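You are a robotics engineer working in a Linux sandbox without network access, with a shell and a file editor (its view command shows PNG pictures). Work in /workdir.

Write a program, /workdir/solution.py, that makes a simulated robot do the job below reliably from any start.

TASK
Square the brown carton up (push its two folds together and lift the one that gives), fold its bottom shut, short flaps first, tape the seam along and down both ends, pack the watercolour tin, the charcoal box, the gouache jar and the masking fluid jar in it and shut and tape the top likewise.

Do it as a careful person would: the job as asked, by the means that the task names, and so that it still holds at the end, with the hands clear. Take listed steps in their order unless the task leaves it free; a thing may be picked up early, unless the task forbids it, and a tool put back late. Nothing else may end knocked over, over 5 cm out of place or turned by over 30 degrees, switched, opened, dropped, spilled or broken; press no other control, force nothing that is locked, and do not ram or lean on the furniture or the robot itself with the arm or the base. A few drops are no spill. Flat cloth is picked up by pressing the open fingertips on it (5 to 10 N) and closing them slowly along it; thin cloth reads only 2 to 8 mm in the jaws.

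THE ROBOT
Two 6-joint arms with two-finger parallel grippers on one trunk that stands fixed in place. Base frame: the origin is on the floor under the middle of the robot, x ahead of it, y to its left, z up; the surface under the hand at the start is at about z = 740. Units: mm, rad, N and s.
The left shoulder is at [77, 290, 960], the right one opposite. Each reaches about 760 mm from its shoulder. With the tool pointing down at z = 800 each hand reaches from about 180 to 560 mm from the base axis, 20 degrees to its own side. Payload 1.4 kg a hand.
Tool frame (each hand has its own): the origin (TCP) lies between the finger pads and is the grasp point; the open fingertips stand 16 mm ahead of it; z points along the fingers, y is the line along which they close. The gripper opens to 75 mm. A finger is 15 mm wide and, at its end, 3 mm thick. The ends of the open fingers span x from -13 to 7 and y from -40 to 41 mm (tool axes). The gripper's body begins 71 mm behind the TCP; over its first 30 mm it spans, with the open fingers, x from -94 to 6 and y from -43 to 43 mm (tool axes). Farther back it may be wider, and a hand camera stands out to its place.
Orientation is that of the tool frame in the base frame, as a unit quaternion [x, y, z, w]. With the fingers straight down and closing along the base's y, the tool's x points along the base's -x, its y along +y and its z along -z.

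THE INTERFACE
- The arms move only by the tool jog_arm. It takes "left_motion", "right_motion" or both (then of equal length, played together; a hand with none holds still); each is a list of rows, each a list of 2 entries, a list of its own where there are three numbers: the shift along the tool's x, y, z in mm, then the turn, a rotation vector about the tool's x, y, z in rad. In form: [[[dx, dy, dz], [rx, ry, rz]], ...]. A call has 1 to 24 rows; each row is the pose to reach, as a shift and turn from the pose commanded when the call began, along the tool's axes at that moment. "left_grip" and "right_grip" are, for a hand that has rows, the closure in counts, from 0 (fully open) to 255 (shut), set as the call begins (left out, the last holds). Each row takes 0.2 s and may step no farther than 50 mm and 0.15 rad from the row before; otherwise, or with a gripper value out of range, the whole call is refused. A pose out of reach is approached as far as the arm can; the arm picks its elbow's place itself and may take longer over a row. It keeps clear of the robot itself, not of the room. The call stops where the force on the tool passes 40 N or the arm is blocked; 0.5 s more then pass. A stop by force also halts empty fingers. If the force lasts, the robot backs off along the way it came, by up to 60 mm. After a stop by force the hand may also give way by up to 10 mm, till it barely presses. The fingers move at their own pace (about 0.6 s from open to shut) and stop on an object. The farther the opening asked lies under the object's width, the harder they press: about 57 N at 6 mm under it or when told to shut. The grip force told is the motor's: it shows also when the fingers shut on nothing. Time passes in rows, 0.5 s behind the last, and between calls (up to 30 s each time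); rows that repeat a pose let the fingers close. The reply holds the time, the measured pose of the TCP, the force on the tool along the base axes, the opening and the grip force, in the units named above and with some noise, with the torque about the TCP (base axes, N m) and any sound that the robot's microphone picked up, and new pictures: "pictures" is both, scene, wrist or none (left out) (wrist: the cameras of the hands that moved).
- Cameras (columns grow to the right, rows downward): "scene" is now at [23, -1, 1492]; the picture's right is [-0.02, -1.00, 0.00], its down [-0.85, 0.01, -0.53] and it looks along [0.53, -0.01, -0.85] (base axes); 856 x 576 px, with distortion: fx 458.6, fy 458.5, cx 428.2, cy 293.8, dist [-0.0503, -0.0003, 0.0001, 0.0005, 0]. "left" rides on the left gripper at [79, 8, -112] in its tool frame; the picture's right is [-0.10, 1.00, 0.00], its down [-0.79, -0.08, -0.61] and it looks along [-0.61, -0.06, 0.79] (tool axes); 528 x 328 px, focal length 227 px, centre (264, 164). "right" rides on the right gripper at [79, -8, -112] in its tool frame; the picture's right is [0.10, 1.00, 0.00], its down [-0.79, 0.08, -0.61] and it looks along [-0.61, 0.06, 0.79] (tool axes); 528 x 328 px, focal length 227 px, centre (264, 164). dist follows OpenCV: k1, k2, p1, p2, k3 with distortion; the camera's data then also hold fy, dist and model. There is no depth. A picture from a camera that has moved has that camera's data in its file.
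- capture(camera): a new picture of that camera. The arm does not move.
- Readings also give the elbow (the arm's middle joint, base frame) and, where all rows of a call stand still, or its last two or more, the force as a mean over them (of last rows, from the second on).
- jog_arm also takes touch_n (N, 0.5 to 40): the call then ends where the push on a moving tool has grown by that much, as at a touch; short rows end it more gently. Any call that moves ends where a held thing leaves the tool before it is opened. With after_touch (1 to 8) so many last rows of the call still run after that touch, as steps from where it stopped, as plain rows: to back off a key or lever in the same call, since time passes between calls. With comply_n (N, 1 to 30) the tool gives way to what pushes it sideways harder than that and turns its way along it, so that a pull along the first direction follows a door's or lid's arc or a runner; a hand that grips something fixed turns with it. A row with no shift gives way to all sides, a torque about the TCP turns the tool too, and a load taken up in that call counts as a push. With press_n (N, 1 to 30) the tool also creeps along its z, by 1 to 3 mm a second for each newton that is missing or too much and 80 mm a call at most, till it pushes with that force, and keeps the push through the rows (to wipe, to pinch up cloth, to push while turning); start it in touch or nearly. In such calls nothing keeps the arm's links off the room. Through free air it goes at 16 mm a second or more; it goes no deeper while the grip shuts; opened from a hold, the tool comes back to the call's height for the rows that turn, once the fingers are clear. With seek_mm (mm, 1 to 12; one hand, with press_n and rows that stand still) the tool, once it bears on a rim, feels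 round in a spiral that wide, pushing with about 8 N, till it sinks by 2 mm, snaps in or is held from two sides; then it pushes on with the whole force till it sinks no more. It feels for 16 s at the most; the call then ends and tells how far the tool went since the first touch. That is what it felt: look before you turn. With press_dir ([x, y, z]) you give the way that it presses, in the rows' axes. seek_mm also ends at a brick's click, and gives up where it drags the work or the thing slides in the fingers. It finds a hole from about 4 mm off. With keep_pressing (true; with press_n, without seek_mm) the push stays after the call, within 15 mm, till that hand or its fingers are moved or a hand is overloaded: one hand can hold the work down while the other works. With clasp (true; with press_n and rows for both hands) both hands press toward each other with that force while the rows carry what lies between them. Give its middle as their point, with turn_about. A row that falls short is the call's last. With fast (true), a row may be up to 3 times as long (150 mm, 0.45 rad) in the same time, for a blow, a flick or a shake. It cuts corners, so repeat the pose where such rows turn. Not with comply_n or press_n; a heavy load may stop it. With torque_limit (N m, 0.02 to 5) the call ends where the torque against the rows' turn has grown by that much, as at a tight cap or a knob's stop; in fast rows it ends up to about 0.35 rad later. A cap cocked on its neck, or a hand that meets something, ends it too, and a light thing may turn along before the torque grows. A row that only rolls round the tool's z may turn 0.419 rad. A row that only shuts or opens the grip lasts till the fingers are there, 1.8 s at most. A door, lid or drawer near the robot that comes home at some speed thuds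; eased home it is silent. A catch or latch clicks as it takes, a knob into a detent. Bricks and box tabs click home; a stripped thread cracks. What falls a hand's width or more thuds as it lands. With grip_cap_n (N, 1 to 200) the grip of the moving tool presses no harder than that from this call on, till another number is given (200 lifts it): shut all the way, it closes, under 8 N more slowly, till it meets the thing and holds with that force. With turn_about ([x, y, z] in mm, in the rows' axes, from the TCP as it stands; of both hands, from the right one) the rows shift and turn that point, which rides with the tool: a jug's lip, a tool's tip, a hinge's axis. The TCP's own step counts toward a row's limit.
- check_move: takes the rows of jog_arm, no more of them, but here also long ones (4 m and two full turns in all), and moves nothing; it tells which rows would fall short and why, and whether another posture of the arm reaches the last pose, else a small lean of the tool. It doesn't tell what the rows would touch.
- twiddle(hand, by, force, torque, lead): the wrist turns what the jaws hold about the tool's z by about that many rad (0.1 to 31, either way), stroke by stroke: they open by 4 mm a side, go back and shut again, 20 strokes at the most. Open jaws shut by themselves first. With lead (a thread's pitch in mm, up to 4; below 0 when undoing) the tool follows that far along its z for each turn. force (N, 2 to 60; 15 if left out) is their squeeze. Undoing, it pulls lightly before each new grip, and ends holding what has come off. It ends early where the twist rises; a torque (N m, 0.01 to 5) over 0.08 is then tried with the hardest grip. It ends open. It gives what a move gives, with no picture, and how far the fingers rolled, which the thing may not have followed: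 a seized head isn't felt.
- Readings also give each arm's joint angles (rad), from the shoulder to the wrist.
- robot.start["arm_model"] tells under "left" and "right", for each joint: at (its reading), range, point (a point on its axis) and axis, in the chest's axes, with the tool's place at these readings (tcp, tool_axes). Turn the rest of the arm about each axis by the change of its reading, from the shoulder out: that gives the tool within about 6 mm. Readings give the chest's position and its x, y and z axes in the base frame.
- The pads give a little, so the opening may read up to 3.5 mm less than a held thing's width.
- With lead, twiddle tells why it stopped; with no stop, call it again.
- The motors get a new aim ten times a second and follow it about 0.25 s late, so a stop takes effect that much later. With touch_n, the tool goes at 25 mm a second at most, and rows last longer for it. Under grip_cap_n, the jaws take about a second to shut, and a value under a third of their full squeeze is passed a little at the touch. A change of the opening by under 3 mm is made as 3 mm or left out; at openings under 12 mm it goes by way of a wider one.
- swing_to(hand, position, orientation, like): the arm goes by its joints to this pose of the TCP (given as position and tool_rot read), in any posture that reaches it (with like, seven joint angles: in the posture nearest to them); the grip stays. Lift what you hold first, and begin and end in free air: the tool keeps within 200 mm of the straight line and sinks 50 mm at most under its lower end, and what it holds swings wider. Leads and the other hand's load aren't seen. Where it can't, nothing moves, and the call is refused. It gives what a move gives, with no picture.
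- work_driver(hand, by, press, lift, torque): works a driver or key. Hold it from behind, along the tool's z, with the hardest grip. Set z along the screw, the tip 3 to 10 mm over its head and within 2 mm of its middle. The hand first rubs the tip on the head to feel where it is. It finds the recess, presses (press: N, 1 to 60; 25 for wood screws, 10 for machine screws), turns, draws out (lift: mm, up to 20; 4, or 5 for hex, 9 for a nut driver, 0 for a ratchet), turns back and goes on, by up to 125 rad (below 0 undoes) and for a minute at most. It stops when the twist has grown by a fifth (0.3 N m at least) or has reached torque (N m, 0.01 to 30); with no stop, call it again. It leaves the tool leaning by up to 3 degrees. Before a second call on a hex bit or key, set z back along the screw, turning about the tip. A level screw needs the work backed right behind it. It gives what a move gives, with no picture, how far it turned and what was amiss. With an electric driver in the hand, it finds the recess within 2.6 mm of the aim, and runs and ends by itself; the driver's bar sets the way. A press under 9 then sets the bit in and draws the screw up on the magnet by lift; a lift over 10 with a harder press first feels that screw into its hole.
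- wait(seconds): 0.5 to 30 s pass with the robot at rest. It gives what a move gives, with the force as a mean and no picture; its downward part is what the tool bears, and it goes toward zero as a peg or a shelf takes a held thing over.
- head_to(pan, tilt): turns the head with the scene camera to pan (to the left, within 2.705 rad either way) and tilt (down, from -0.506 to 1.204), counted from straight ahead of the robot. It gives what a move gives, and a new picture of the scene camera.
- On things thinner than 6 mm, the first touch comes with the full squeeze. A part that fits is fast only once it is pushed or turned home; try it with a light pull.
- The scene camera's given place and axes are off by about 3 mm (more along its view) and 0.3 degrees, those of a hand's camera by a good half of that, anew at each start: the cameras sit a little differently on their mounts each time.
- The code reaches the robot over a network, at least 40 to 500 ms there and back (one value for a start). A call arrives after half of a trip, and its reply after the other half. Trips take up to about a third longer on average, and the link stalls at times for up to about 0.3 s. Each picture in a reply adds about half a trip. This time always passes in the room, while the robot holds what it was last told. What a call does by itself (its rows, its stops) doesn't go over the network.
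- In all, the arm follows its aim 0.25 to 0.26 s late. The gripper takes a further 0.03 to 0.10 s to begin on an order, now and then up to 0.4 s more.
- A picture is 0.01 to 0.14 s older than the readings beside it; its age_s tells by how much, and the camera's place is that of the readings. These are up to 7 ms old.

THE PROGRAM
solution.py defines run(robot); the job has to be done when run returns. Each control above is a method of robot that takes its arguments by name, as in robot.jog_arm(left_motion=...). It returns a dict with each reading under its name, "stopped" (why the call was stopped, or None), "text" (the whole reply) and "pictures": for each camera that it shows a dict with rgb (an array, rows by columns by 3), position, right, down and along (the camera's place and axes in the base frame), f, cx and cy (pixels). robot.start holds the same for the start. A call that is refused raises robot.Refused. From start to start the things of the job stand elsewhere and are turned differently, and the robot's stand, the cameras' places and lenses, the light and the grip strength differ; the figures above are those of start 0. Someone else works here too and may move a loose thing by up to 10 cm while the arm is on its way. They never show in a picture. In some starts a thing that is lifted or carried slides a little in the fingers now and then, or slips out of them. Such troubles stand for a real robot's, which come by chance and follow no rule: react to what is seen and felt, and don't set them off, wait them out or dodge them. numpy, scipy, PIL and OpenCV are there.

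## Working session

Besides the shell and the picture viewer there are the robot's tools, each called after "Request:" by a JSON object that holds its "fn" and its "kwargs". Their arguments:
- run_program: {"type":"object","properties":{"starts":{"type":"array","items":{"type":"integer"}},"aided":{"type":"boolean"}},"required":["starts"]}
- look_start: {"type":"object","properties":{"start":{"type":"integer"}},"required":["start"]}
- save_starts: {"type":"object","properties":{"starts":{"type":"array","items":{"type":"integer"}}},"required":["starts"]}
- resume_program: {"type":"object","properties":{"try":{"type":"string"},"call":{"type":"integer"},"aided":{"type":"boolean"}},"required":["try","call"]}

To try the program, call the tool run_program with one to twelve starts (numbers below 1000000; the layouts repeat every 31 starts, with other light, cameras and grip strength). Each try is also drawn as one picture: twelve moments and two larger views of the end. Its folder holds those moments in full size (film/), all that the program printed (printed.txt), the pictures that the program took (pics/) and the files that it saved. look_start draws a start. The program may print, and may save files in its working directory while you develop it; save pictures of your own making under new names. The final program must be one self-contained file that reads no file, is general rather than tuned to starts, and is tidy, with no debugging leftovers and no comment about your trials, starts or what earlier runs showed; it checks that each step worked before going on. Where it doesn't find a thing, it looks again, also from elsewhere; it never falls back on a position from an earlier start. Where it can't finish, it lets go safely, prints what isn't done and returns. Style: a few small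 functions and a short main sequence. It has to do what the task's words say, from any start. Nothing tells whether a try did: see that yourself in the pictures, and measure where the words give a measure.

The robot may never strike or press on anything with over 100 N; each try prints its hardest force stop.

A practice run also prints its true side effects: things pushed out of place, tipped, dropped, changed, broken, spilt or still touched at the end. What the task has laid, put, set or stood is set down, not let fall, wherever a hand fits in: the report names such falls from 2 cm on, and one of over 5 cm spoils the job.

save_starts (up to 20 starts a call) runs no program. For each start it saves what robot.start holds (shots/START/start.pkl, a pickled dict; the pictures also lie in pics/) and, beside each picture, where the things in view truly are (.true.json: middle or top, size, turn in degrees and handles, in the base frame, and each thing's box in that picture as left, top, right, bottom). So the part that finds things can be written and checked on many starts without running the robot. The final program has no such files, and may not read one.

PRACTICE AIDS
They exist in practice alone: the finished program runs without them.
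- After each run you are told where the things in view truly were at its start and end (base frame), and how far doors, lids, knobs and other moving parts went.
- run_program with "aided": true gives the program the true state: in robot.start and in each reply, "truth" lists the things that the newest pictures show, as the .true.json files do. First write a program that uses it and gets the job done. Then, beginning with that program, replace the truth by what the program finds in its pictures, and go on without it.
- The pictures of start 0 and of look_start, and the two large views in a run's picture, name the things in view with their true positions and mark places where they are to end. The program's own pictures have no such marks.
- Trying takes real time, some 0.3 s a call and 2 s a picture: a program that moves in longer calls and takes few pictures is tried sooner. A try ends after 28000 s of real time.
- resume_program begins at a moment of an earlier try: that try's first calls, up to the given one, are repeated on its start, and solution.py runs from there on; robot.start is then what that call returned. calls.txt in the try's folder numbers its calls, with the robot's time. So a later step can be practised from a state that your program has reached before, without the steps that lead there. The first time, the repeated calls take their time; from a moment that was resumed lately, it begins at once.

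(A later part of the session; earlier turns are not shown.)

```bash
cd /workdir; cat src/d_view.py src/e_things.py src/f_find.py
```

```text
# ---------------------------------------------------------------- seeing

def camera_of(picture):
    T = shift(*picture["position"])
    T[:3, :3] = np.column_stack([picture["right"], picture["down"], picture["along"]])
    return T


class View:
    """A picture, with its camera's pose and its colours as seen against the table's."""

    def __init__(self, picture, camera, arms, tint=None):
        self.lens = {key: picture[key] for key in ("f", "fy", "cx", "cy", "dist") if picture.get(key) is not None}
        self.camera = camera
        red, green, blue = np.moveaxis(np.log(cv2.GaussianBlur(np.float32(picture["rgb"]), (0, 0), 0.6) + 6), -1, 0)
        warm, greenish = red - blue, green - (red + blue) / 2
        self.hidden = np.zeros(warm.shape, np.uint8)
        for arm in arms:
            self.hide(*arm.balls(arm.q))
        self.tint = self.table_tint(warm, greenish) if tint is None else tint
        warm, greenish, light = warm - self.tint[0], greenish - self.tint[1], (red + green + blue) / 3
        light = light - np.median(light)
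        self.colours = {"card": np.clip((warm - 0.16) / 0.4, 0, 1) * (greenish > -0.12),
                        "tape": np.clip((warm - 0.85) / 0.3, 0, 1),
                        "not blue": np.clip(warm, -0.6, 0.1) / 0.8 + light / 2,
                        "light": light / 0.9,
                        "paper": light / 0.6 + np.clip(warm, 0, 0.25) / 0.4,
                        "yellow": np.clip((greenish - 0.12) / 0.25, 0, 1),
                        "pink": np.clip((-greenish - 0.04) / 0.12, 0, 1) * (warm < 0.95),
                        "red": np.clip((-greenish - 0.05) / 0.3, 0, 1)}

    def table_tint(self, warm, greenish):
        points = np.stack([*np.mgrid[380:600:10, -600:120:10], np.full((22, 72), TABLE)], -1)
        pixels = self.project(points)[self.visible(self.project(points))]
        warm, greenish = self.sample(warm, pixels), self.sample(greenish, pixels)
        bare = warm < np.percentile(warm, 30)
        return np.median(warm[bare]), np.median(greenish[bare])

    def project(self, points, camera=None):
        local = at(inv(self.camera if camera is None else camera), points)
        depth = np.maximum(local[..., 2], 10)
        x, y = np.clip(local[..., 0] / depth, -20, 20), np.clip(local[..., 1] / depth, -20, 20)
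        k1, k2, p1, p2, k3 = self.lens.get("dist", np.zeros(5))
        r = np.minimum(x * x + y * y, 2.5)
        gain = 1 + r * (k1 + r * (k2 + r * k3))
        x, y = x * gain + 2 * p1 * x * y + p2 * (r + 2 * x * x), y * gain + p1 * (r + 2 * y * y) + 2 * p2 * x * y
        f = self.lens["f"]
        return np.stack([self.lens["cx"] + f * x, self.lens["cy"] + self.lens.get("fy", f) * y], -1) - 0.5

    def hide(self, centres, radii):
        around = np.array([(cos(a), sin(a), 0) for a in range(0, 360, 30)])
        for centre, radius in zip(centres, radii):
            sight = centre - self.camera[:3, 3]
            if sight @ self.camera[:3, 2] > radius + 5:
                rim = centre + 1.1 * radius * at(pointing(sight, x=self.camera[:3, 0]), around)
                cv2.fillConvexPoly(self.hidden, cv2.convexHull(np.int32(self.project(rim))), 1)

    @staticmethod
    def sample(image, pixels):
        grid = np.float32(pixels).reshape(len(pixels), -1, 2)
        values = cv2.remap(image, grid, None, cv2.INTER_LINEAR, borderMode=cv2.BORDER_REPLICATE)
        return values.reshape(pixels.shape[:-1])

    def visible(self, pixels):
        inside = ((pixels > 2) & (pixels < np.array(self.hidden.shape[::-1]) - 3)).all(-1)
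        return inside & (self.sample(self.hidden, pixels) == 0)

    def plan_view(self, colour, xs, ys, height):
        """The colour as it lies on a level plane (rows along x), and where that is in sight."""
        points = np.stack(np.broadcast_arrays(xs[:, None], ys[None], height), -1)
        pixels = self.project(points)
        return self.sample(self.colours[colour], pixels), self.visible(pixels)


def outline(view, camera, parts):
    """Places on the silhouette of convex parts: two corners' numbers, a share between them, the outward normal."""
    first, hulls, places = 0, [], []
    for part in parts:
        pixels = np.float32(view.project(part, camera))
        order = cv2.convexHull(pixels, returnPoints=False)[:, 0]
        along = np.roll(pixels[order], -1, 0) - pixels[order]
        lengths = np.linalg.norm(along, axis=1) + 1e-6
        normals = along[:, ::-1] * [1, -1] / lengths[:, None]
        hulls.append((normals, (normals * pixels[order]).sum(1)))
        for i, j, length, normal in zip(order, np.roll(order, -1), lengths, normals):
            count = int(min(length / 5 + (0.6 if len(part) > 8 else 0), 30))
            places += [(first + i, first + j, (k + 0.5) / count, *normal) for k in range(count)]
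        first += len(part)
    places = np.array(places).reshape(-1, 5)
    outside = view.project(points_at(parts, places), camera) + 1.5 * places[:, 3:]
    covered = np.any([(outside @ normals.T < offsets).all(1) for normals, offsets in hulls], 0)
    return places[~covered]


def points_at(parts, places):
    corners, share = np.vstack(parts), places[:, 2:3]
    return corners[places[:, 0].astype(int)] * (1 - share) + corners[places[:, 1].astype(int)] * share


def edges(view, camera, parts, colour, reach):
    """Seek the colour's edge near the silhouette. Gives the places in sight, the edge's pixels and where it shows."""
    places = outline(view, camera, parts)
    pixels = view.project(points_at(parts, places), camera)
    if len(places):
        seen = view.visible(pixels)
        places, pixels = places[seen], pixels[seen]
    if not len(places):
        return places, pixels, np.zeros(0, bool)
    offsets = np.arange(-reach - 2.5, reach + 2.6, 0.5)
    profile = view.sample(view.colours[colour], pixels[:, None] + offsets[:, None] * places[:, None, 3:])
    step = sum(profile[:, 5 - k:-5 - k] - profile[:, 5 + k:profile.shape[1] - 5 + k] for k in (2, 3, 4)) / 3
    offsets = offsets[5:-5]
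    best = (np.minimum(step, 1.5) - 0.3 * np.abs(offsets) / reach).argmax(1)
    weights = np.maximum(step, 0) ** 3 * (np.abs(offsets - offsets[best, None]) <= 2) + 1e-9
    found = pixels + ((weights * offsets).sum(1) / weights.sum(1))[:, None] * places[:, 3:]
    return places, found, (step[np.arange(len(best)), best] > 0.4) & view.visible(found)


def fit(scene, guess, spread, reaches, start=None):
    """Adjust numbers till silhouettes lie on their edges. scene(numbers) lists (view, camera, parts, colour).

    Gives the numbers and, for each entry of the scene, how many places match and how many are in sight."""
    guess, spread = np.array(guess, float), np.array(spread, float)
    numbers, free = np.array(guess if start is None else start), np.flatnonzero(spread)
    for reach in reaches:
        matches = [edges(*entry, reach) for entry in scene(numbers)]

        def misses(values):
            return [((view.project(points_at(parts, places[good]), camera) - found[good]) * places[good, 3:]).sum(1)
                    for (view, camera, parts, _), (places, found, good) in zip(scene(values), matches)]

        miss = np.concatenate(misses(numbers))
        slopes = np.array([np.concatenate(misses(numbers + 0.01 * spread[i] * (np.arange(len(guess)) == i))) - miss
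                           for i in free]).T / 0.01
        change = np.zeros(len(free))
        for scale in np.geomspace(reach, max(0.7, reach / 8), 6):
            weighted = slopes.T * 0.25 / (1 + ((miss + slopes @ change) / scale) ** 2)
            change = np.linalg.solve(weighted @ slopes + np.eye(len(free)),
                                     -weighted @ miss - (numbers - guess)[free] / spread[free])
        numbers[free] += change * spread[free]
    return numbers, [((np.abs(m) < 2).sum(), len(match[0])) for m, match in zip(misses(numbers), matches)]


def table_edges(view):
    """The x of the table's front edge and the y of its left edge."""
    def first_line(xs, ys, axis):
        maps = [view.plan_view(colour, xs, ys, TABLE)[0] for colour in ("light", "paper")]
        steps = sum(np.abs(np.take(m, range(3, m.shape[axis]), axis) - np.take(m, range(m.shape[axis] - 3), axis))
                    for m in maps)
        lines = np.percentile(steps, 35, axis=1 - axis)
        first = np.argmax(lines > 0.12 + 2 * np.median(lines[:20]))
        return (xs, ys)[axis][first + 2 + lines[first:first + 4].argmax()]

    front = first_line(np.arange(440, 130, -2.0), np.arange(-640, 90, 5.0), 0)
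    return front, first_line(np.arange(front + 20, front + 560, 5.0), np.arange(60, 480, 2.0), 1)


def search(view, thing, yaws, low, high):
    """Slide and turn the thing's silhouette between two corners on the table; gives the best x, y and yaw."""
    eye, cell = view.camera[:3, 3], thing.blur / 2
    state = thing.state.copy()
    level = np.vstack(thing.parts(state))[:, 2].mean()
    stencils = []
    for state[2] in yaws:
        stencils.append([((eye + (p - eye) * ((level - eye[2]) / (p[:, 2:] - eye[2])))[:, :2] - state[:2]) / cell
                         for p in thing.parts(state)])
    half = int(min(max(np.abs(np.vstack(s)).max() for s in stencils), 200)) + 6
    xs, ys = (np.arange(a - half * cell, b + (half + 1) * cell, cell) for a, b in zip(low, high))
    image, seen = view.plan_view(thing.colour, xs, ys, level)
    filled = cv2.GaussianBlur(image * seen, (0, 0), 4) / (cv2.GaussianBlur(np.float32(seen), (0, 0), 4) + 1e-3)
    image = np.where(seen, image, filled)
    best = []
    for yaw, polygons in zip(yaws, stencils):
        mask = np.zeros((2 * half + 1,) * 2, np.float32)
        for polygon in polygons:
            cv2.fillConvexPoly(mask, cv2.convexHull(np.int32((polygon[:, ::-1] + half) * 16)), 1, shift=4)
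        mask -= cv2.GaussianBlur(mask, (0, 0), 2)
        score = cv2.matchTemplate(image, mask / np.abs(mask).sum(), cv2.TM_CCORR)
        i, j = np.unravel_index(score.argmax(), score.shape)
        best.append((score[i, j], xs[i + half], ys[j + half], yaw))
    return max(best)[1:]


# ---------------------------------------------------------------- the things on the table

def ring(x, y, z, radius):
    return np.array([(x + radius * cos(a), y + radius * sin(a), z) for a in range(0, 360, 20)])


def patch(xs, ys, z):
    return np.array([(x, y, z) for x in xs for y in ys], float)


class Thing:
    """Something on the table: its state begins with x, y and yaw; its marks are convex parts of one colour."""

    def __init__(self, colour, marks, blocks, period, blur):
        self.colour, self.marks, self.blocks, self.period, self.blur = colour, marks, blocks, period, blur
        self.state, self.level = np.array([450.0, -100, 0]), 0
        self.spread = [20, 20, 10 if period else 0]

    @property
    def frame(self):
        return up(spot(*self.state[:3]), self.level)

    def expect(self, frame):
        self.state = np.r_[frame[:2, 3], yaw_of(frame), self.state[3:]]

    def parts(self, state):
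        return [at(up(spot(*state[:3]), self.level), mark) for mark in self.marks]

    def boxes(self):
        return [Box(self.frame, *block) for block in self.blocks]


class Item(Thing):
    """A thing to pack. Its length lies along its x; a jar has no period."""

    def __init__(self, length, width, height, colour, label=None):
        mark = patch((-label[0] / 2, label[0] / 2), (-label[1] / 2, label[1] / 2), height) if label else None
        marks = [mark] if label else [np.vstack([ring(0, 0, z, 21.3) for z in (height - 13.5, height)])]
        block = (-length / 2, length / 2), (-width / 2, width / 2), (0, height)
        super().__init__(colour, marks, [block], 180 if label else 0, 4)
        self.width, self.height, self.weight, self.middle = width, height, 0.8, (0, 0, height / 2)
        self.rim = patch(np.linspace(-length / 2, length / 2, 5), (-width / 2, width / 2), 5)
        self.bulk = [(x * (length - width) / 2, 0, height / 2, 0.6 * width) for x in (-1, 0, 1)]

    def ways_to_hold(self):
        """Where fingers may take it: the way they come from, the place along it, and a twist and a tilt."""
        if self.period:
            return [(Rz(azimuth) @ shift(along), abs(along) / 40, twist, tilt) for azimuth in (0, 180)
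                    for along in (0, -20, 20, -38, 38) for twist in (0, -14, 14, -28, 28) for tilt in (0, -12, 12)]
        return [(Rz(azimuth), 0, 0, tilt) for azimuth in range(0, 360, 15) for tilt in (0, -12, 12)]


class Gun(Thing):
    """The tape gun. It lies on its side, with the handle toward its -x."""

    ROLLER = np.array([141.5, -50.5, 29])

    def __init__(self):
        handle = Box(np.eye(4), (-151, -24), (-27, -8.5), (11.5, 42.5))
        blocks = ((-20, 92), (-46, 64), (0, 58)), ((-153, -20), (-29, -6), (0, 46)), ((60, 155), (-64, -15), (0, 58))
        super().__init__("red", [ring(36.3, 9.3, 52.5, 36), handle.corners()], blocks, 360, 8)
        self.width, self.height, self.weight, self.middle = 22.5, 39, 3.2, (20, 0, 29)
        self.bulk = [(36 + x, 9 + y, 29, 36) for x in (-20, 20) for y in (-20, 20)]
        self.bulk += [(125, -42, 29, 34), (-60, -17, 27, 20), (-135, -17, 27, 20)]

    def ways_to_hold(self):
        return [(shift(-72, -17.5), 0, 0, 0)]


class Carton(Thing):
    """State: x, y, yaw, the angle between its walls, and how far the flaps at its near or upper end are folded in:
    the short one at +y, the short one at -y, the long one at +x (or on top) and the other long one."""

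    LENGTH, WIDTH, FLAP, BOARD = 200, 140, 70, 3.6

    def __init__(self):
        super().__init__("card", [], [], 180, 10)
        self.state = np.array([450.0, -200, 0, 2, 0, 0, 0, 0])
        self.spread = [20, 20, 10, 0, 0, 0, 0, 0]
        self.standing = self.sealed = False

    def middle(self, state):
        """The height of the walls' middle."""
        return (53 if self.sealed else 121) if self.standing else self.WIDTH / 2 * sin(state[3]) + self.BOARD

    @property
    def top(self):
        """A frame in the middle of the standing carton's upper end, as high as that is when shut."""
        return up(self.frame, self.middle(self.state) + 53)

    def panels(self, state):
        """Walls and flaps. Lying, the tube's axis is the carton's x; standing, its z."""
        side = self.WIDTH * np.array([-cos(state[3]), sin(state[3])])
        b = -(side + [self.LENGTH, 0]) / 2
        a, c, d = b + [self.LENGTH, 0], b + side, -b
        walls = (a, d, 47, state[4]), (c, b, 47, state[5]), (d, c, 51, state[6]), (b, a, 51, state[7])
        half, panels = self.BOARD / 2, []
        for start, end, hinge, fold in walls:
            length = np.linalg.norm(end - start)
            wall = shift(0, *start) @ Rx(np.degrees(np.arctan2(*(end - start)[::-1]))) @ shift(z=-half)
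            flap = (0, self.FLAP), (2, length - 2), (-half, half)
            panels += [(wall, (-hinge, hinge), (0, length), (-half, half)),
                       (wall @ shift(-hinge) @ Ry(180 + fold), *flap),
                       (wall @ shift(hinge) @ Ry(-90 * self.sealed), *flap)]
        frame = spot(*state[:3]) @ shift(z=self.middle(state)) @ Ry(90 * self.standing)
        return [Box(frame @ T, *extent) for T, *extent in panels]

    def parts(self, state):
        return [panel.corners() for panel in self.panels(state)]

    def boxes(self):
        return self.panels(self.state)


def the_things():
    return {"carton": Carton(), "tape gun": Gun(),
            "watercolour tin": Item(115, 50, 22, "not blue", (105, 39.5)),
            "charcoal box": Item(110, 36, 26, "light", (100, 28.5)),
            "gouache jar": Item(45, 45, 42, "yellow"),
            "masking fluid jar": Item(41, 41, 42, "pink")}


ITEMS = "watercolour tin", "charcoal box", "gouache jar", "masking fluid jar"


# ---------------------------------------------------------------- finding things

def match(views, thing, guess, spread):
    """Fit a thing to the views; gives its state and the share of its outline that matches."""
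    state, counts = fit(lambda x: [(view, view.camera, thing.parts(x), thing.colour) for view in views],
                        guess, spread, (12, 8, 5, 3, 3))
    matched, seen = np.sum(counts, 0)
    whole = len(outline(views[0], views[0].camera, thing.parts(state)))
    return state, matched / max(seen, 0.4 * whole, 8)


def sight(rig, name, views, spread=None, reach=130):
    """Update a thing from the views: where it should be, or else within reach of there."""
    thing = rig.things[name]
    spread = thing.spread if spread is None else spread
    state, share = match(views, thing, thing.state, spread) if name in rig.known else (None, 0)
    if share < 0.8 and reach:
        low = np.maximum(thing.state[:2] - reach, (rig.front, -760))
        high = np.minimum(thing.state[:2] + reach, (rig.front + 470, rig.left_edge - 10))
        yaws = thing.state[2] + (np.arange(-thing.period / 2, thing.period / 2, 4) if thing.period else np.zeros(1))
        guess = np.r_[search(views[0], thing, yaws, low, high), thing.state[3:]]
        state, share = max((state, share), match(views, thing, guess, spread), key=lambda result: result[1])
    if share < 0.62:
        return False
    thing.state = state
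    rig.known.add(name)
    return True


def find(rig, name, spread=None):
    """Look for a thing: from the head, then with the arms out of the way, then from the hands."""
    if not sight(rig, name, [rig.look()], spread):
        rig.travel({arm: ASIDE for arm in rig.arms})
        if not sight(rig, name, [rig.look()], spread, reach=600):
            middle = np.r_[rig.things[name].state[:2], TABLE]
            for arm in rig.arms:
                for posture in outlooks(rig, arm, middle, 2):
                    rig.travel({arm: posture})
                    if sight(rig, name, [rig.look(arm)], spread, reach=300):
                        return rig.things[name]
                rig.travel({arm: ASIDE})
            raise Trouble(f"the {name} can't be found")
    return rig.things[name]


def approach(rig, name, choose, grips=None, spread=None):
    """Go to the poses that choose() gives first, and look from there; starts anew if the thing has moved."""
    thing = rig.things[name]
    for _ in range(4):
        before, choice = thing.frame, choose()
        rig.travel(choice[0], {arm: grips for arm in choice[0] if grips is not None}, hold=2)
        views = [rig.look(arm) for arm, goal in choice[0].items() if goal is not ASIDE] + [rig.look()]
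        if not sight(rig, name, views, spread, reach=0):
            find(rig, name, spread)
        if max(np.divide(apart(before, thing.frame), (12, 0.15))) < 1:
            return choice
    raise Trouble(f"the {name} doesn't stay where it is seen")


def outlooks(rig, arm, middle, count):
    """Postures, as unlike as can be, in which the hand's camera looks at a point from its own side."""
    random, found = np.random.default_rng(1), []
    for distance in np.linspace(270, 720, 2500):
        way = heading(random.uniform(-110, 30) * arm.side, random.uniform(35, 88))
        eye = shift(*(middle - way * distance)) @ pointing(way, x=np.cross(UP, way))
        T = eye @ Rz(random.uniform(-100, 100)) @ Rx(-8) @ inv(arm.camera)
        if arm.slack(T) > 0.2 and 850 < T[2, 3] < 1080:
            found.append(arm.solve(T))
    found = np.array(found)
    centres, radii = arm.balls(found)
    own_side = (arm.side * (centres[..., 1] - np.clip(middle[1], -120, 0)) - radii).min(-1) > 15
    found = found[own_side & (arm.clearance(found, rig.boxes()) > 45)][:90]
    chosen = list(found[:1])
    while 0 < len(chosen) < count:
        chosen.append(found[np.linalg.norm(found[:, None] - chosen, axis=2).min(1).argmax()])
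    order = [arm.q]
    while chosen:
        order.append(chosen.pop(int(np.linalg.norm(chosen - order[-1], axis=1).argmin())))
    return order[1:]


def face_carton(view, carton):
    """Turn the flat carton's frame so that its +y points to the fold next to the slits in its upper side."""
    def brightness(y):
        strips = [[(x, y + dy, 11) for x in (-105, -90, -75, -60, 60, 75, 90, 105)] for dy in range(-8, 9)]
        return view.sample(view.colours["light"], view.project(at(carton.frame, strips))).mean(1).min()

    carton.state[2] = wrap(carton.state[2] + 180 * (brightness(-33) < brightness(33)))


def survey(rig):
    """Find the table, the leaflet that stands on it, and the things of the job."""
    rig.travel({arm: ASIDE for arm in rig.arms})
    rig.call("head_to", pan=-0.08, tilt=1.0)
    view = rig.look()
    rig.front, rig.left_edge = table_edges(view)
    leaflet = Thing("paper", [np.vstack([patch([0], (-210, 210), 0), patch([150], (-210, 210), 265)])], [], 360, 10)
    leaflet.state[:2] = rig.front + 400, -200
    sheet = spot(*search(view, leaflet, np.arange(-24, 25, 2), (rig.front + 300, -450), (rig.front + 520, 0)))
    rig.fixed.append(Box(sheet @ Ry(29.5), (-4, 200), (-215, 215), (-10, 310)))
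    rig.back = at(sheet, patch([0], (-210, 210), 0))[:, 0].min()
    rig.gun.state[1] = -500
    for name in rig.things:
        if not sight(rig, name, [view], reach=450):
            find(rig, name)
    face_carton(view, rig.carton)
    rig.gun_home = rig.gun.frame
    rig.fixed.append(Box(np.eye(4), (rig.front, 1200), (-1500, rig.gun_home[1, 3] - 165), (0, 930)))
    rig.work = spot(max(405, rig.front + 70), np.clip(rig.gun_home[1, 3] + 420, -95, -40))
    return view


def calibrate(rig, head_view):
    """Fit the arms' joint offsets and the cameras' mounts to views of the things from many postures."""
    middle, shots = np.r_[rig.carton.state[:2], TABLE], []
    for postures in zip(*(outlooks(rig, arm, middle, 6) for arm in rig.arms)):
        rig.travel(dict(zip(rig.arms, postures)), hold=4)
        shots += [(rig.look(arm), arm, arm.q) for arm in rig.arms]
    things = list(rig.things.values())

    def nudge(x):
        return shift(*x[:3]) @ turn(x[3:])

    def own(x, arm):
        return np.split(x[6:21] if arm is rig.left else x[21:36], (6, 9))

    def scene(x, count):
        cameras = [(head_view, head_view.camera @ nudge(x[:6]))]
        for view, arm, q in shots:
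            offset, base, mount = own(x, arm)
            cameras.append((view, shift(*base) @ links(arm.side, q + offset)[-1] @ arm.camera @ nudge(mount)))
        parts = [thing.parts(np.r_[x[36 + 3 * i:39 + 3 * i], thing.state[3:]]) for i, thing in enumerate(things[:count])]
        return [(view, camera, p, thing.colour) for view, camera in cameras for p, thing in zip(parts, things)]

    arm_spread = [0.012, 0.012, 0.015, 0.04, 0.03, 0.05, 10, 4, 3] + [1.5] * 3 + [0.003] * 3
    guess = np.concatenate([np.zeros(36)] + [thing.state[:3] for thing in things])
    spread = np.concatenate([[3, 3, 4] + [0.005] * 3, arm_spread, arm_spread] + [thing.spread[:3] for thing in things])
    x, _ = fit(lambda x: scene(x, 1), guess, spread * (np.arange(len(guess)) < 39), (40, 28, 18, 10, 6))
    x, counts = fit(lambda x: scene(x, len(things)), guess, spread, (8, 5, 3, 3), x)
    matched, seen = np.sum(counts[::len(things)], 0)
    if matched < 0.8 * seen:
        raise Trouble("the views of the hands and the head don't agree")
    rig.head = rig.head @ nudge(x[:6])
    for arm in rig.arms:
        arm.offset, base, mount = own(x, arm)
        arm.base, arm.camera = shift(*base), arm.camera @ nudge(mount)
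        arm.goal = arm.frames(arm.want)[-1]
    for i, thing in enumerate(things):
        thing.state[:3] = x[36 + 3 * i:39 + 3 * i]
```

```bash
cd /workdir; cat src/g_items.py src/h_square.py src/i_turn.py
```

```text
# ---------------------------------------------------------------- picking and placing

PITCHES = -15, 0, 12, 24, 34, 42, 48, 52, 56, 60


def lowest(arm, T, width):
    """How far the fingertips, and how far the rest of the hand, reach below the TCP."""
    tips = Box(T, (-13, 7), (-width / 2 - 3, width / 2 + 3), (15, 16))
    rest = [Box(T, (-62, 7), (-width / 2 - 25, width / 2 + 25), (-71, -58)), Box(T, (-94, 6), (-43, 43), (-88, -71)),
            Box(T, (77, 103), (8 * arm.side - 13, 8 * arm.side + 13), (-133, -107))]
    return T[2, 3] - tips.corners()[:, 2].min(), T[2, 3] - min(box.corners()[:, 2].min() for box in rest)


def grasps(arm, thing):
    """Ways to take a thing, the plainest first: their cost, and the tool's pose in the thing's frame as it shuts
    and once it has shut."""
    found = []
    for (place, cost, twist, tilt), pitch in itertools.product(thing.ways_to_hold(), PITCHES):
        hand = Ry(-pitch) @ pointing(-UP, x=-X)
        turned = place @ Rz(twist) @ hand @ Rx(tilt)
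        tips, rest = lowest(arm, turned, 75)
        height = max(tips + 4, rest + 5, thing.height - 14)
        if height - lowest(arm, turned, -thing.width)[0] < thing.height - 12:
            cost += abs(pitch) / 40 + abs(twist) / 12 + abs(tilt) / 10
            found.append((cost, up(turned, height), up(place @ hand, height)))
    return sorted(found, key=lambda way: way[0])


def hover(T, height=60):
    return up(T @ shift(z=-0.4 * height), 0.7 * height)


def room(rig, arm, T, name):
    """How far the open hand keeps from all but the named thing, at a pose and above it; negative if out of reach."""
    poses = T, hover(T)
    if min(map(arm.slack, poses)) < 0.07:
        return -99
    width, arm.width = arm.width, 75
    gap = arm.clearance(np.array([arm.solve(P) for P in poses]), rig.boxes(but=[name])[1:]).min()
    arm.width = width
    return gap


def free_places(rig, name, keep_off):
    """Places for an item that are clear of all else and of the given boxes, the near and roomy ones first."""
    item = rig.things[name]
    places = np.mgrid[rig.front + 35:660:16, -120:rig.left_edge - 30:12, -90:91:22.5].reshape(3, -1).T
    rims = np.array([at(spot(x, y, item.state[2] + yaw), item.rim) for x, y, yaw in places])
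    gaps = np.min([box.distance(rims).min(1) for box in rig.boxes(but=[name])[1:] + keep_off], 0)
    gaps = np.minimum(gaps, 10 + np.minimum(rims[..., 0] - rig.front, rig.left_edge - rims[..., 1]).min(1))
    cost = np.hypot(*(places[:, :2] - item.state[:2]).T) / 200 + np.abs(places[:, 2]) / 150
    cost += np.maximum(places[:, 0] - 520, 0) / 100 - np.minimum(gaps, 45) / 25
    return [(cost[i], spot(*places[i, :2], item.state[2] + places[i, 2])) for i in np.argsort(cost) if gaps[i] > 20]


def best_move(rig, name, places):
    """The hand, the grasp and the one of the places that make the plainest and roomiest move."""
    item, best = rig.things[name], (np.inf,)
    for arm in rig.arms:
        ways = [(cost - min(gap, 12) / 8, shut, held) for cost, shut, held in grasps(arm, item)
                if (gap := room(rig, arm, item.frame @ shut, name)) > -1]
        for cost, shut, held in sorted(ways, key=lambda way: way[0])[:40]:
            for price, place in places[:600]:
                if cost + price - 1.5 > best[0] - 0.1:
                    break
                gap = room(rig, arm, place @ held, name)
                if gap > -1 and cost + price - min(gap, 12) / 8 < best[0]:
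                    best = cost + price - min(gap, 12) / 8, arm, shut, held, place
    if len(best) == 1:
        raise Trouble(f"no hand can move the {name}")
    return best[1:]


def check_hold(arm, name):
    if abs(arm.width - arm.held.width + 1) > 6:
        raise Trouble(f"the {name} isn't in the fingers")


def pick(rig, arm, name, shut, held):
    """From above a thing: go down, shut the fingers on it and lift it."""
    T = rig.things[name].frame @ shut
    rig.move({arm: hover(T, 30)}, settle=1)
    rig.move({arm: T}, step=10)
    rig.grip({arm: 0})
    arm.held, arm.grasp = rig.things[name], held
    check_hold(arm, name)
    rig.known.discard(name)
    rig.move({arm: up(T, 30)}, step=15)


def put(rig, arm, name, place):
    """Carry the held thing to a place on the table and set it down."""
    T = place @ arm.grasp
    rig.travel({arm: up(T, 30)}, settle=1)
    check_hold(arm, name)
    rig.move({arm: T}, step=10)
    arm.held = None
    rig.move({arm: up(T, -1.5)})
    rig.grip({arm: 75})
    rig.move({arm: hover(T)})
    rig.things[name].expect(place)
    rig.known.add(name)


def move_thing(rig, name, places):
    """Put a thing in one of the places that places() lists; gives where it was taken from."""
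    def choose():
        arm, shut, held, place = best_move(rig, name, places())
        return {arm: hover(rig.things[name].frame @ shut), rig.other(arm): ASIDE}, arm, shut, held, place

    _, arm, shut, held, place = approach(rig, name, choose, 75)
    origin = rig.things[name].frame
    pick(rig, arm, name, shut, held)
    put(rig, arm, name, place)
    return origin


def clear(rig, zone):
    """Move the items out of the zone, the one with the most room round it first."""
    def inside(name):
        return min(box.distance(at(rig.things[name].frame, rig.things[name].rim)).min() for box in zone) < 10

    for _ in range(8):
        names = [name for name in ITEMS if name in rig.known and inside(name)]
        if not names:
            return
        name = max(names, key=lambda n: rig.things[n].state[1])
        attempt(rig, move_thing, name, lambda: free_places(rig, name, zone))
    raise Trouble("the items can't be cleared out of the way")


def pressing(rig, arm, name, point, frames):
    """The tool's pose, in a flat thing's frame, for open fingertips to rest on a point of it all along its way."""
    middle = at(frames[len(frames) // 2], point)
    outward = np.degrees(np.arctan2(middle[1] - 300 * arm.side, middle[0] - 60)) - yaw_of(frames[len(frames) // 2])
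    for pitch, swerve in itertools.product((15, 25, 35, 43, 50, 56), (0, -20, 20, -40, 40)):
        T = shift(*point) @ Rz(outward + swerve) @ Ry(-pitch) @ pointing(-UP, x=-X) @ shift(-7, 0, -16)
        if all(room(rig, arm, F @ T, name) > 0 for F in frames):
            return T
    raise Trouble(f"the {arm.name} hand can't slide the {name}")


def drag(rig, name, poses, frames):
    """From above: press the fingertips on a flat thing and slide it through the frames."""
    start = rig.things[name].frame
    rig.move({arm: up(start @ T, 3) for arm, T in poses.items()}, step=15)
    rig.move({arm: start @ T for arm, T in poses.items()}, dict.fromkeys(poses, -6 * UP), hold=2)
    rig.move({arm: [F @ T for F in frames] for arm, T in poses.items()}, step=14, angle=0.06, settle=1)
    rig.relax({arm: hover(frames[-1] @ T) for arm, T in poses.items()})
    rig.things[name].expect(frames[-1])


# ---------------------------------------------------------------- squaring the carton up

def flat_way(rig):
    """The frames that the flat carton passes as it is slid, and then turned, to where both hands reach its folds."""
    now = rig.carton.frame
    depth = max(121 * cos(a) + 172 * abs(sin(a)) for a in np.linspace(0, yaw_of(now), 7))
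    middle = min(rig.work[0, 3], rig.back - depth - 20), np.clip(rig.gun_home[1, 3] + 350, -230, -110)
    slid, turned = spot(*middle, yaw_of(now)), spot(*middle)
    return [blend(A, B, s) for A, B in ((now, slid), (slid, turned)) for s in np.linspace(0, 1, 7)]


def work_zone(rig):
    """The room that the standing carton takes as it is turned."""
    return [Box(rig.work @ Rz(yaw), (-75, 75), (-105, 105), (0, 240)) for yaw in (-15, 0, 20, 40, 60, 80)]


def flat_zone(rig):
    """The room that the flat carton takes on its way, and the left hand at its fold."""
    way = flat_way(rig)
    return [Box(F, (-121, 121), (-172, 172), (0, 15)) for F in way] + [Box(way[-1], (-10, 100), (0, 280), (0, 99))]


def place_flat(rig):
    """Clear the items away and slide the flat carton into place: with both hands, where the left one reaches it."""
    def choose():
        frames = [F for F in flat_way(rig) if abs(wrap(yaw_of(F) - rig.carton.state[2])) < 45]
        halfway = inv(blend(frames[0], frames[-1], 0.5))[:3, :3]
        try:
            poses = {arm: pressing(rig, arm, "carton", halfway @ (-10, 95 * arm.side, 11), frames) for arm in rig.arms}
        except Trouble:
            frames = frames[:7]
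            poses = {rig.right: pressing(rig, rig.right, "carton", (0, 0, 11), frames)}
        return {arm: hover(frames[0] @ poses[arm]) if arm in poses else ASIDE for arm in rig.arms}, poses, frames

    for _ in range(6):
        clear(rig, work_zone(rig) + flat_zone(rig))
        if max(np.divide(apart(rig.carton.frame, flat_way(rig)[-1]), (15, 0.13))) < 1:
            return
        drag(rig, "carton", *approach(rig, "carton", choose, 75)[1:])
        find(rig, "carton")
    raise Trouble("the flat carton can't be slid into place")


def feel_table(rig, poses):
    """Touch the table with the shut fingertips, and correct the arms' heights by it."""
    rig.move(poses, step=12)
    rig.move({arm: up(T, 730 - at(T, TIP)[2]) for arm, T in poses.items()}, step=5, hold=2)
    for arm in poses:
        arm.base = up(arm.base, TABLE - at(arm.pose, patch((-13, 7), (-3, 3), 16))[:, 2].min())
        arm.goal = arm.frames(arm.want)[-1]


def square_up(rig):
    """Push the two folds together, lift the right one, and bend the walls past square so that they spring back to it."""
    carton, left, right = rig.carton, rig.left, rig.right

    def finger(y, z, tilt):
        return fingertip(carton.frame, (0, y, z), Rx(tilt) @ pointing(-UP, y=Y))

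    def at_folds(gap, height=0):
        return {left: finger(172 + gap, 3 + height, -16), right: finger(-172 - gap, 9 + height, 40)}

    def on_wall(angle, radius, gap):
        inward, height = arc(angle - 90, radius, gap)
        return finger(inward - 30, height + 3, 40)

    def squeeze(angle, force):
        diagonal = carton.frame[:3, :3] @ unit([0, 200 + 140 * cos(angle), -140 * sin(angle)])
        return {left: -force * diagonal * (1, 1, 0), right: force * diagonal}

    place_flat(rig)
    approach(rig, "carton", lambda: [at_folds(13, 55)], 0)
    feel_table(rig, at_folds(13, 8))
    rig.move(at_folds(13, 8), step=12)
    rig.move(at_folds(11), step=5, settle=1)
    rig.move(at_folds(0), squeeze(0, 3), step=5)
    rig.move(at_folds(0), squeeze(0, 30))
    for angle, force, radius, gap, tilt in ((7, 30, 141, 0, 16), (14, 26, 141, 0, 16), (25, 18, 141, 0, 16),
                                            (40, 11, 141, 0, 16), (60, 6, 141, 1, 20), (80, 3, 138, 3, 30),
                                            (95, 2, 135, 4, 40), (110, 1.5, 130, 4, 50), (124, 1, 122, 4, 50)):
        rig.move({left: finger(172, 3, -tilt), right: on_wall(angle, radius, gap)}, squeeze(angle, force), step=10)
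        spy(rig, "square", angle)
    rig.relax({left: [finger(205, 40, -50), finger(280, 180, -50)]})
    rig.move({right: [on_wall(angle, 118, 4) for angle in (130, 140, 150)]}, step=10, hold=2)
    spy(rig, "square", 150)
    rig.relax({right: [finger(y, z, 40) for y, z in ((45, 110), (15, 145), (-20, 185))]}, step=15)
    carton.expect(carton.frame @ shift(y=72))
    carton.state[3] = 85
    rig.travel({arm: ASIDE for arm in rig.arms})
    if find(rig, "carton", (20, 20, 10, 10, 0, 0, 0, 0)).state[3] < 70:
        raise Trouble("the carton isn't square")


# ---------------------------------------------------------------- moving the carton between both hands

def clasping(rig, frame, pitches, toes, gap=0):
    """Both hands with their fingers aslant on the end walls, on either side of a frame's origin."""
    poses = {}
    for arm, pitch, toe in zip(rig.arms, pitches, toes):
        along = heading(0, pitch)
        hand = pointing(sin(toe) * along - arm.side * cos(toe) * Y, x=np.cross(Y, along))
        poses[arm] = fingertip(frame, (0, arm.side * (103 + gap), 0), hand, (-1, -9 * np.sign(hand[:3, 1] @ along), 14))
    return poses


def carry(rig, way, force):
    """Clasp the carton and move it. way() lists the frames between the fingertips, with the hands' pitches and toes."""
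    def above(frame, *stance):
        return clasping(rig, up(frame, 70), *stance, 45)

    def squeeze(frame):
        return rig.both(lambda side: -side * force * frame[:3, 1])

    approach(rig, "carton", lambda: [above(*way()[0])], 12)
    stages = way()
    rig.move(clasping(rig, *stages[0], 14), settle=1)
    rig.move(clasping(rig, *stages[0]), step=5, hold=0)
    rig.move(clasping(rig, *stages[0]), squeeze(stages[0][0]), hold=2)
    for stage in stages[1:]:
        rig.move(clasping(rig, *stage), squeeze(stage[0]), step=12, hold=0)
        spy(rig, "carry", 0)
    rig.relax(clasping(rig, *stages[-1], 25), step=12)
    rig.move(above(*stages[-1]))


def tip_over(rig):
    """Give the carton a quarter turn away from the robot, and set it down at the work place."""
    carton = rig.carton

    def way():
        corners = at(inv(carton.frame), np.vstack(carton.parts(carton.state)))
        pivot = corners[:, 2].max() - 24
        end = rig.work @ shift(pivot - carton.middle(carton.state))
        stages = [(0, 0)] + [(angle, 14 + angle / 6) for angle in range(0, 91, 15)] + [(90, -3)]
        return [(up(blend(carton.frame, end, angle / 90), lift - at(Ry(angle), corners - pivot * UP)[:, 2].min()),
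                 [24 + angle * 74 / 90] * 2, (48, 48)) for angle, lift in stages]

    carry(rig, way, 10)
    carton.sealed, carton.standing = carton.sealed or carton.standing, not carton.standing
    carton.state[4:] = 0
    carton.expect(rig.work)
    find(rig, "carton", (20, 20, 10, 8, 0, 0, 0, 0))


def swivel(rig, yaw):
    """Slide the standing carton to the work place, turned by this angle."""
    carton, goal = rig.carton, rig.work @ Rz(yaw)

    def stage(share, lift):
        frame = blend(carton.frame, goal, share)
        turned = np.clip(yaw_of(frame) / 55, 0, 1)
        return up(frame, carton.top[2, 3] - TABLE - 37 + lift), (45, 40 - 12 * turned), (48, 52 + 6 * turned)

    for _ in range(3):
        if max(np.divide(apart(carton.frame, goal), (22, 0.14))) < 1:
            return
        carry(rig, lambda: [stage(0, 0)] + [stage(s, 4) for s in np.linspace(0, 1, 6)[1:]] + [stage(1, -1)], 8)
        carton.expect(goal)
        find(rig, "carton")
    raise Trouble("the carton can't be turned")


def lead_by_flap(rig, goal):
    """Slide and turn the open carton with the right hand, by its near long flap."""
    carton, hand = rig.carton, rig.right

    def pinch(frame):
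        inward, height = arc(carton.state[7], 54, 0)
        return frame @ shift(inward - 72, 0, carton.top[2, 3] - TABLE + height) @ pointing(-UP, x=-Y)

    for _ in range(3):
        if max(np.divide(apart(carton.frame, goal), (22, 0.14))) < 1:
            return
        approach(rig, "carton", lambda: [{hand: up(pinch(carton.frame), 65), rig.left: ASIDE}], 50)
        rig.move({hand: pinch(carton.frame)}, step=15)
        rig.grip({hand: 0})
        if not 1 < hand.width < 8:
            raise Trouble("the fingers missed the flap")
        rig.move({hand: [pinch(blend(carton.frame, goal, s)) for s in np.linspace(0, 1, 8)]}, step=14, angle=0.07, settle=1)
        rig.grip({hand: 50})
        rig.move({hand: up(pinch(goal), 65)})
        carton.expect(goal)
        find(rig, "carton")
    raise Trouble("the carton can't be slid into place")
```

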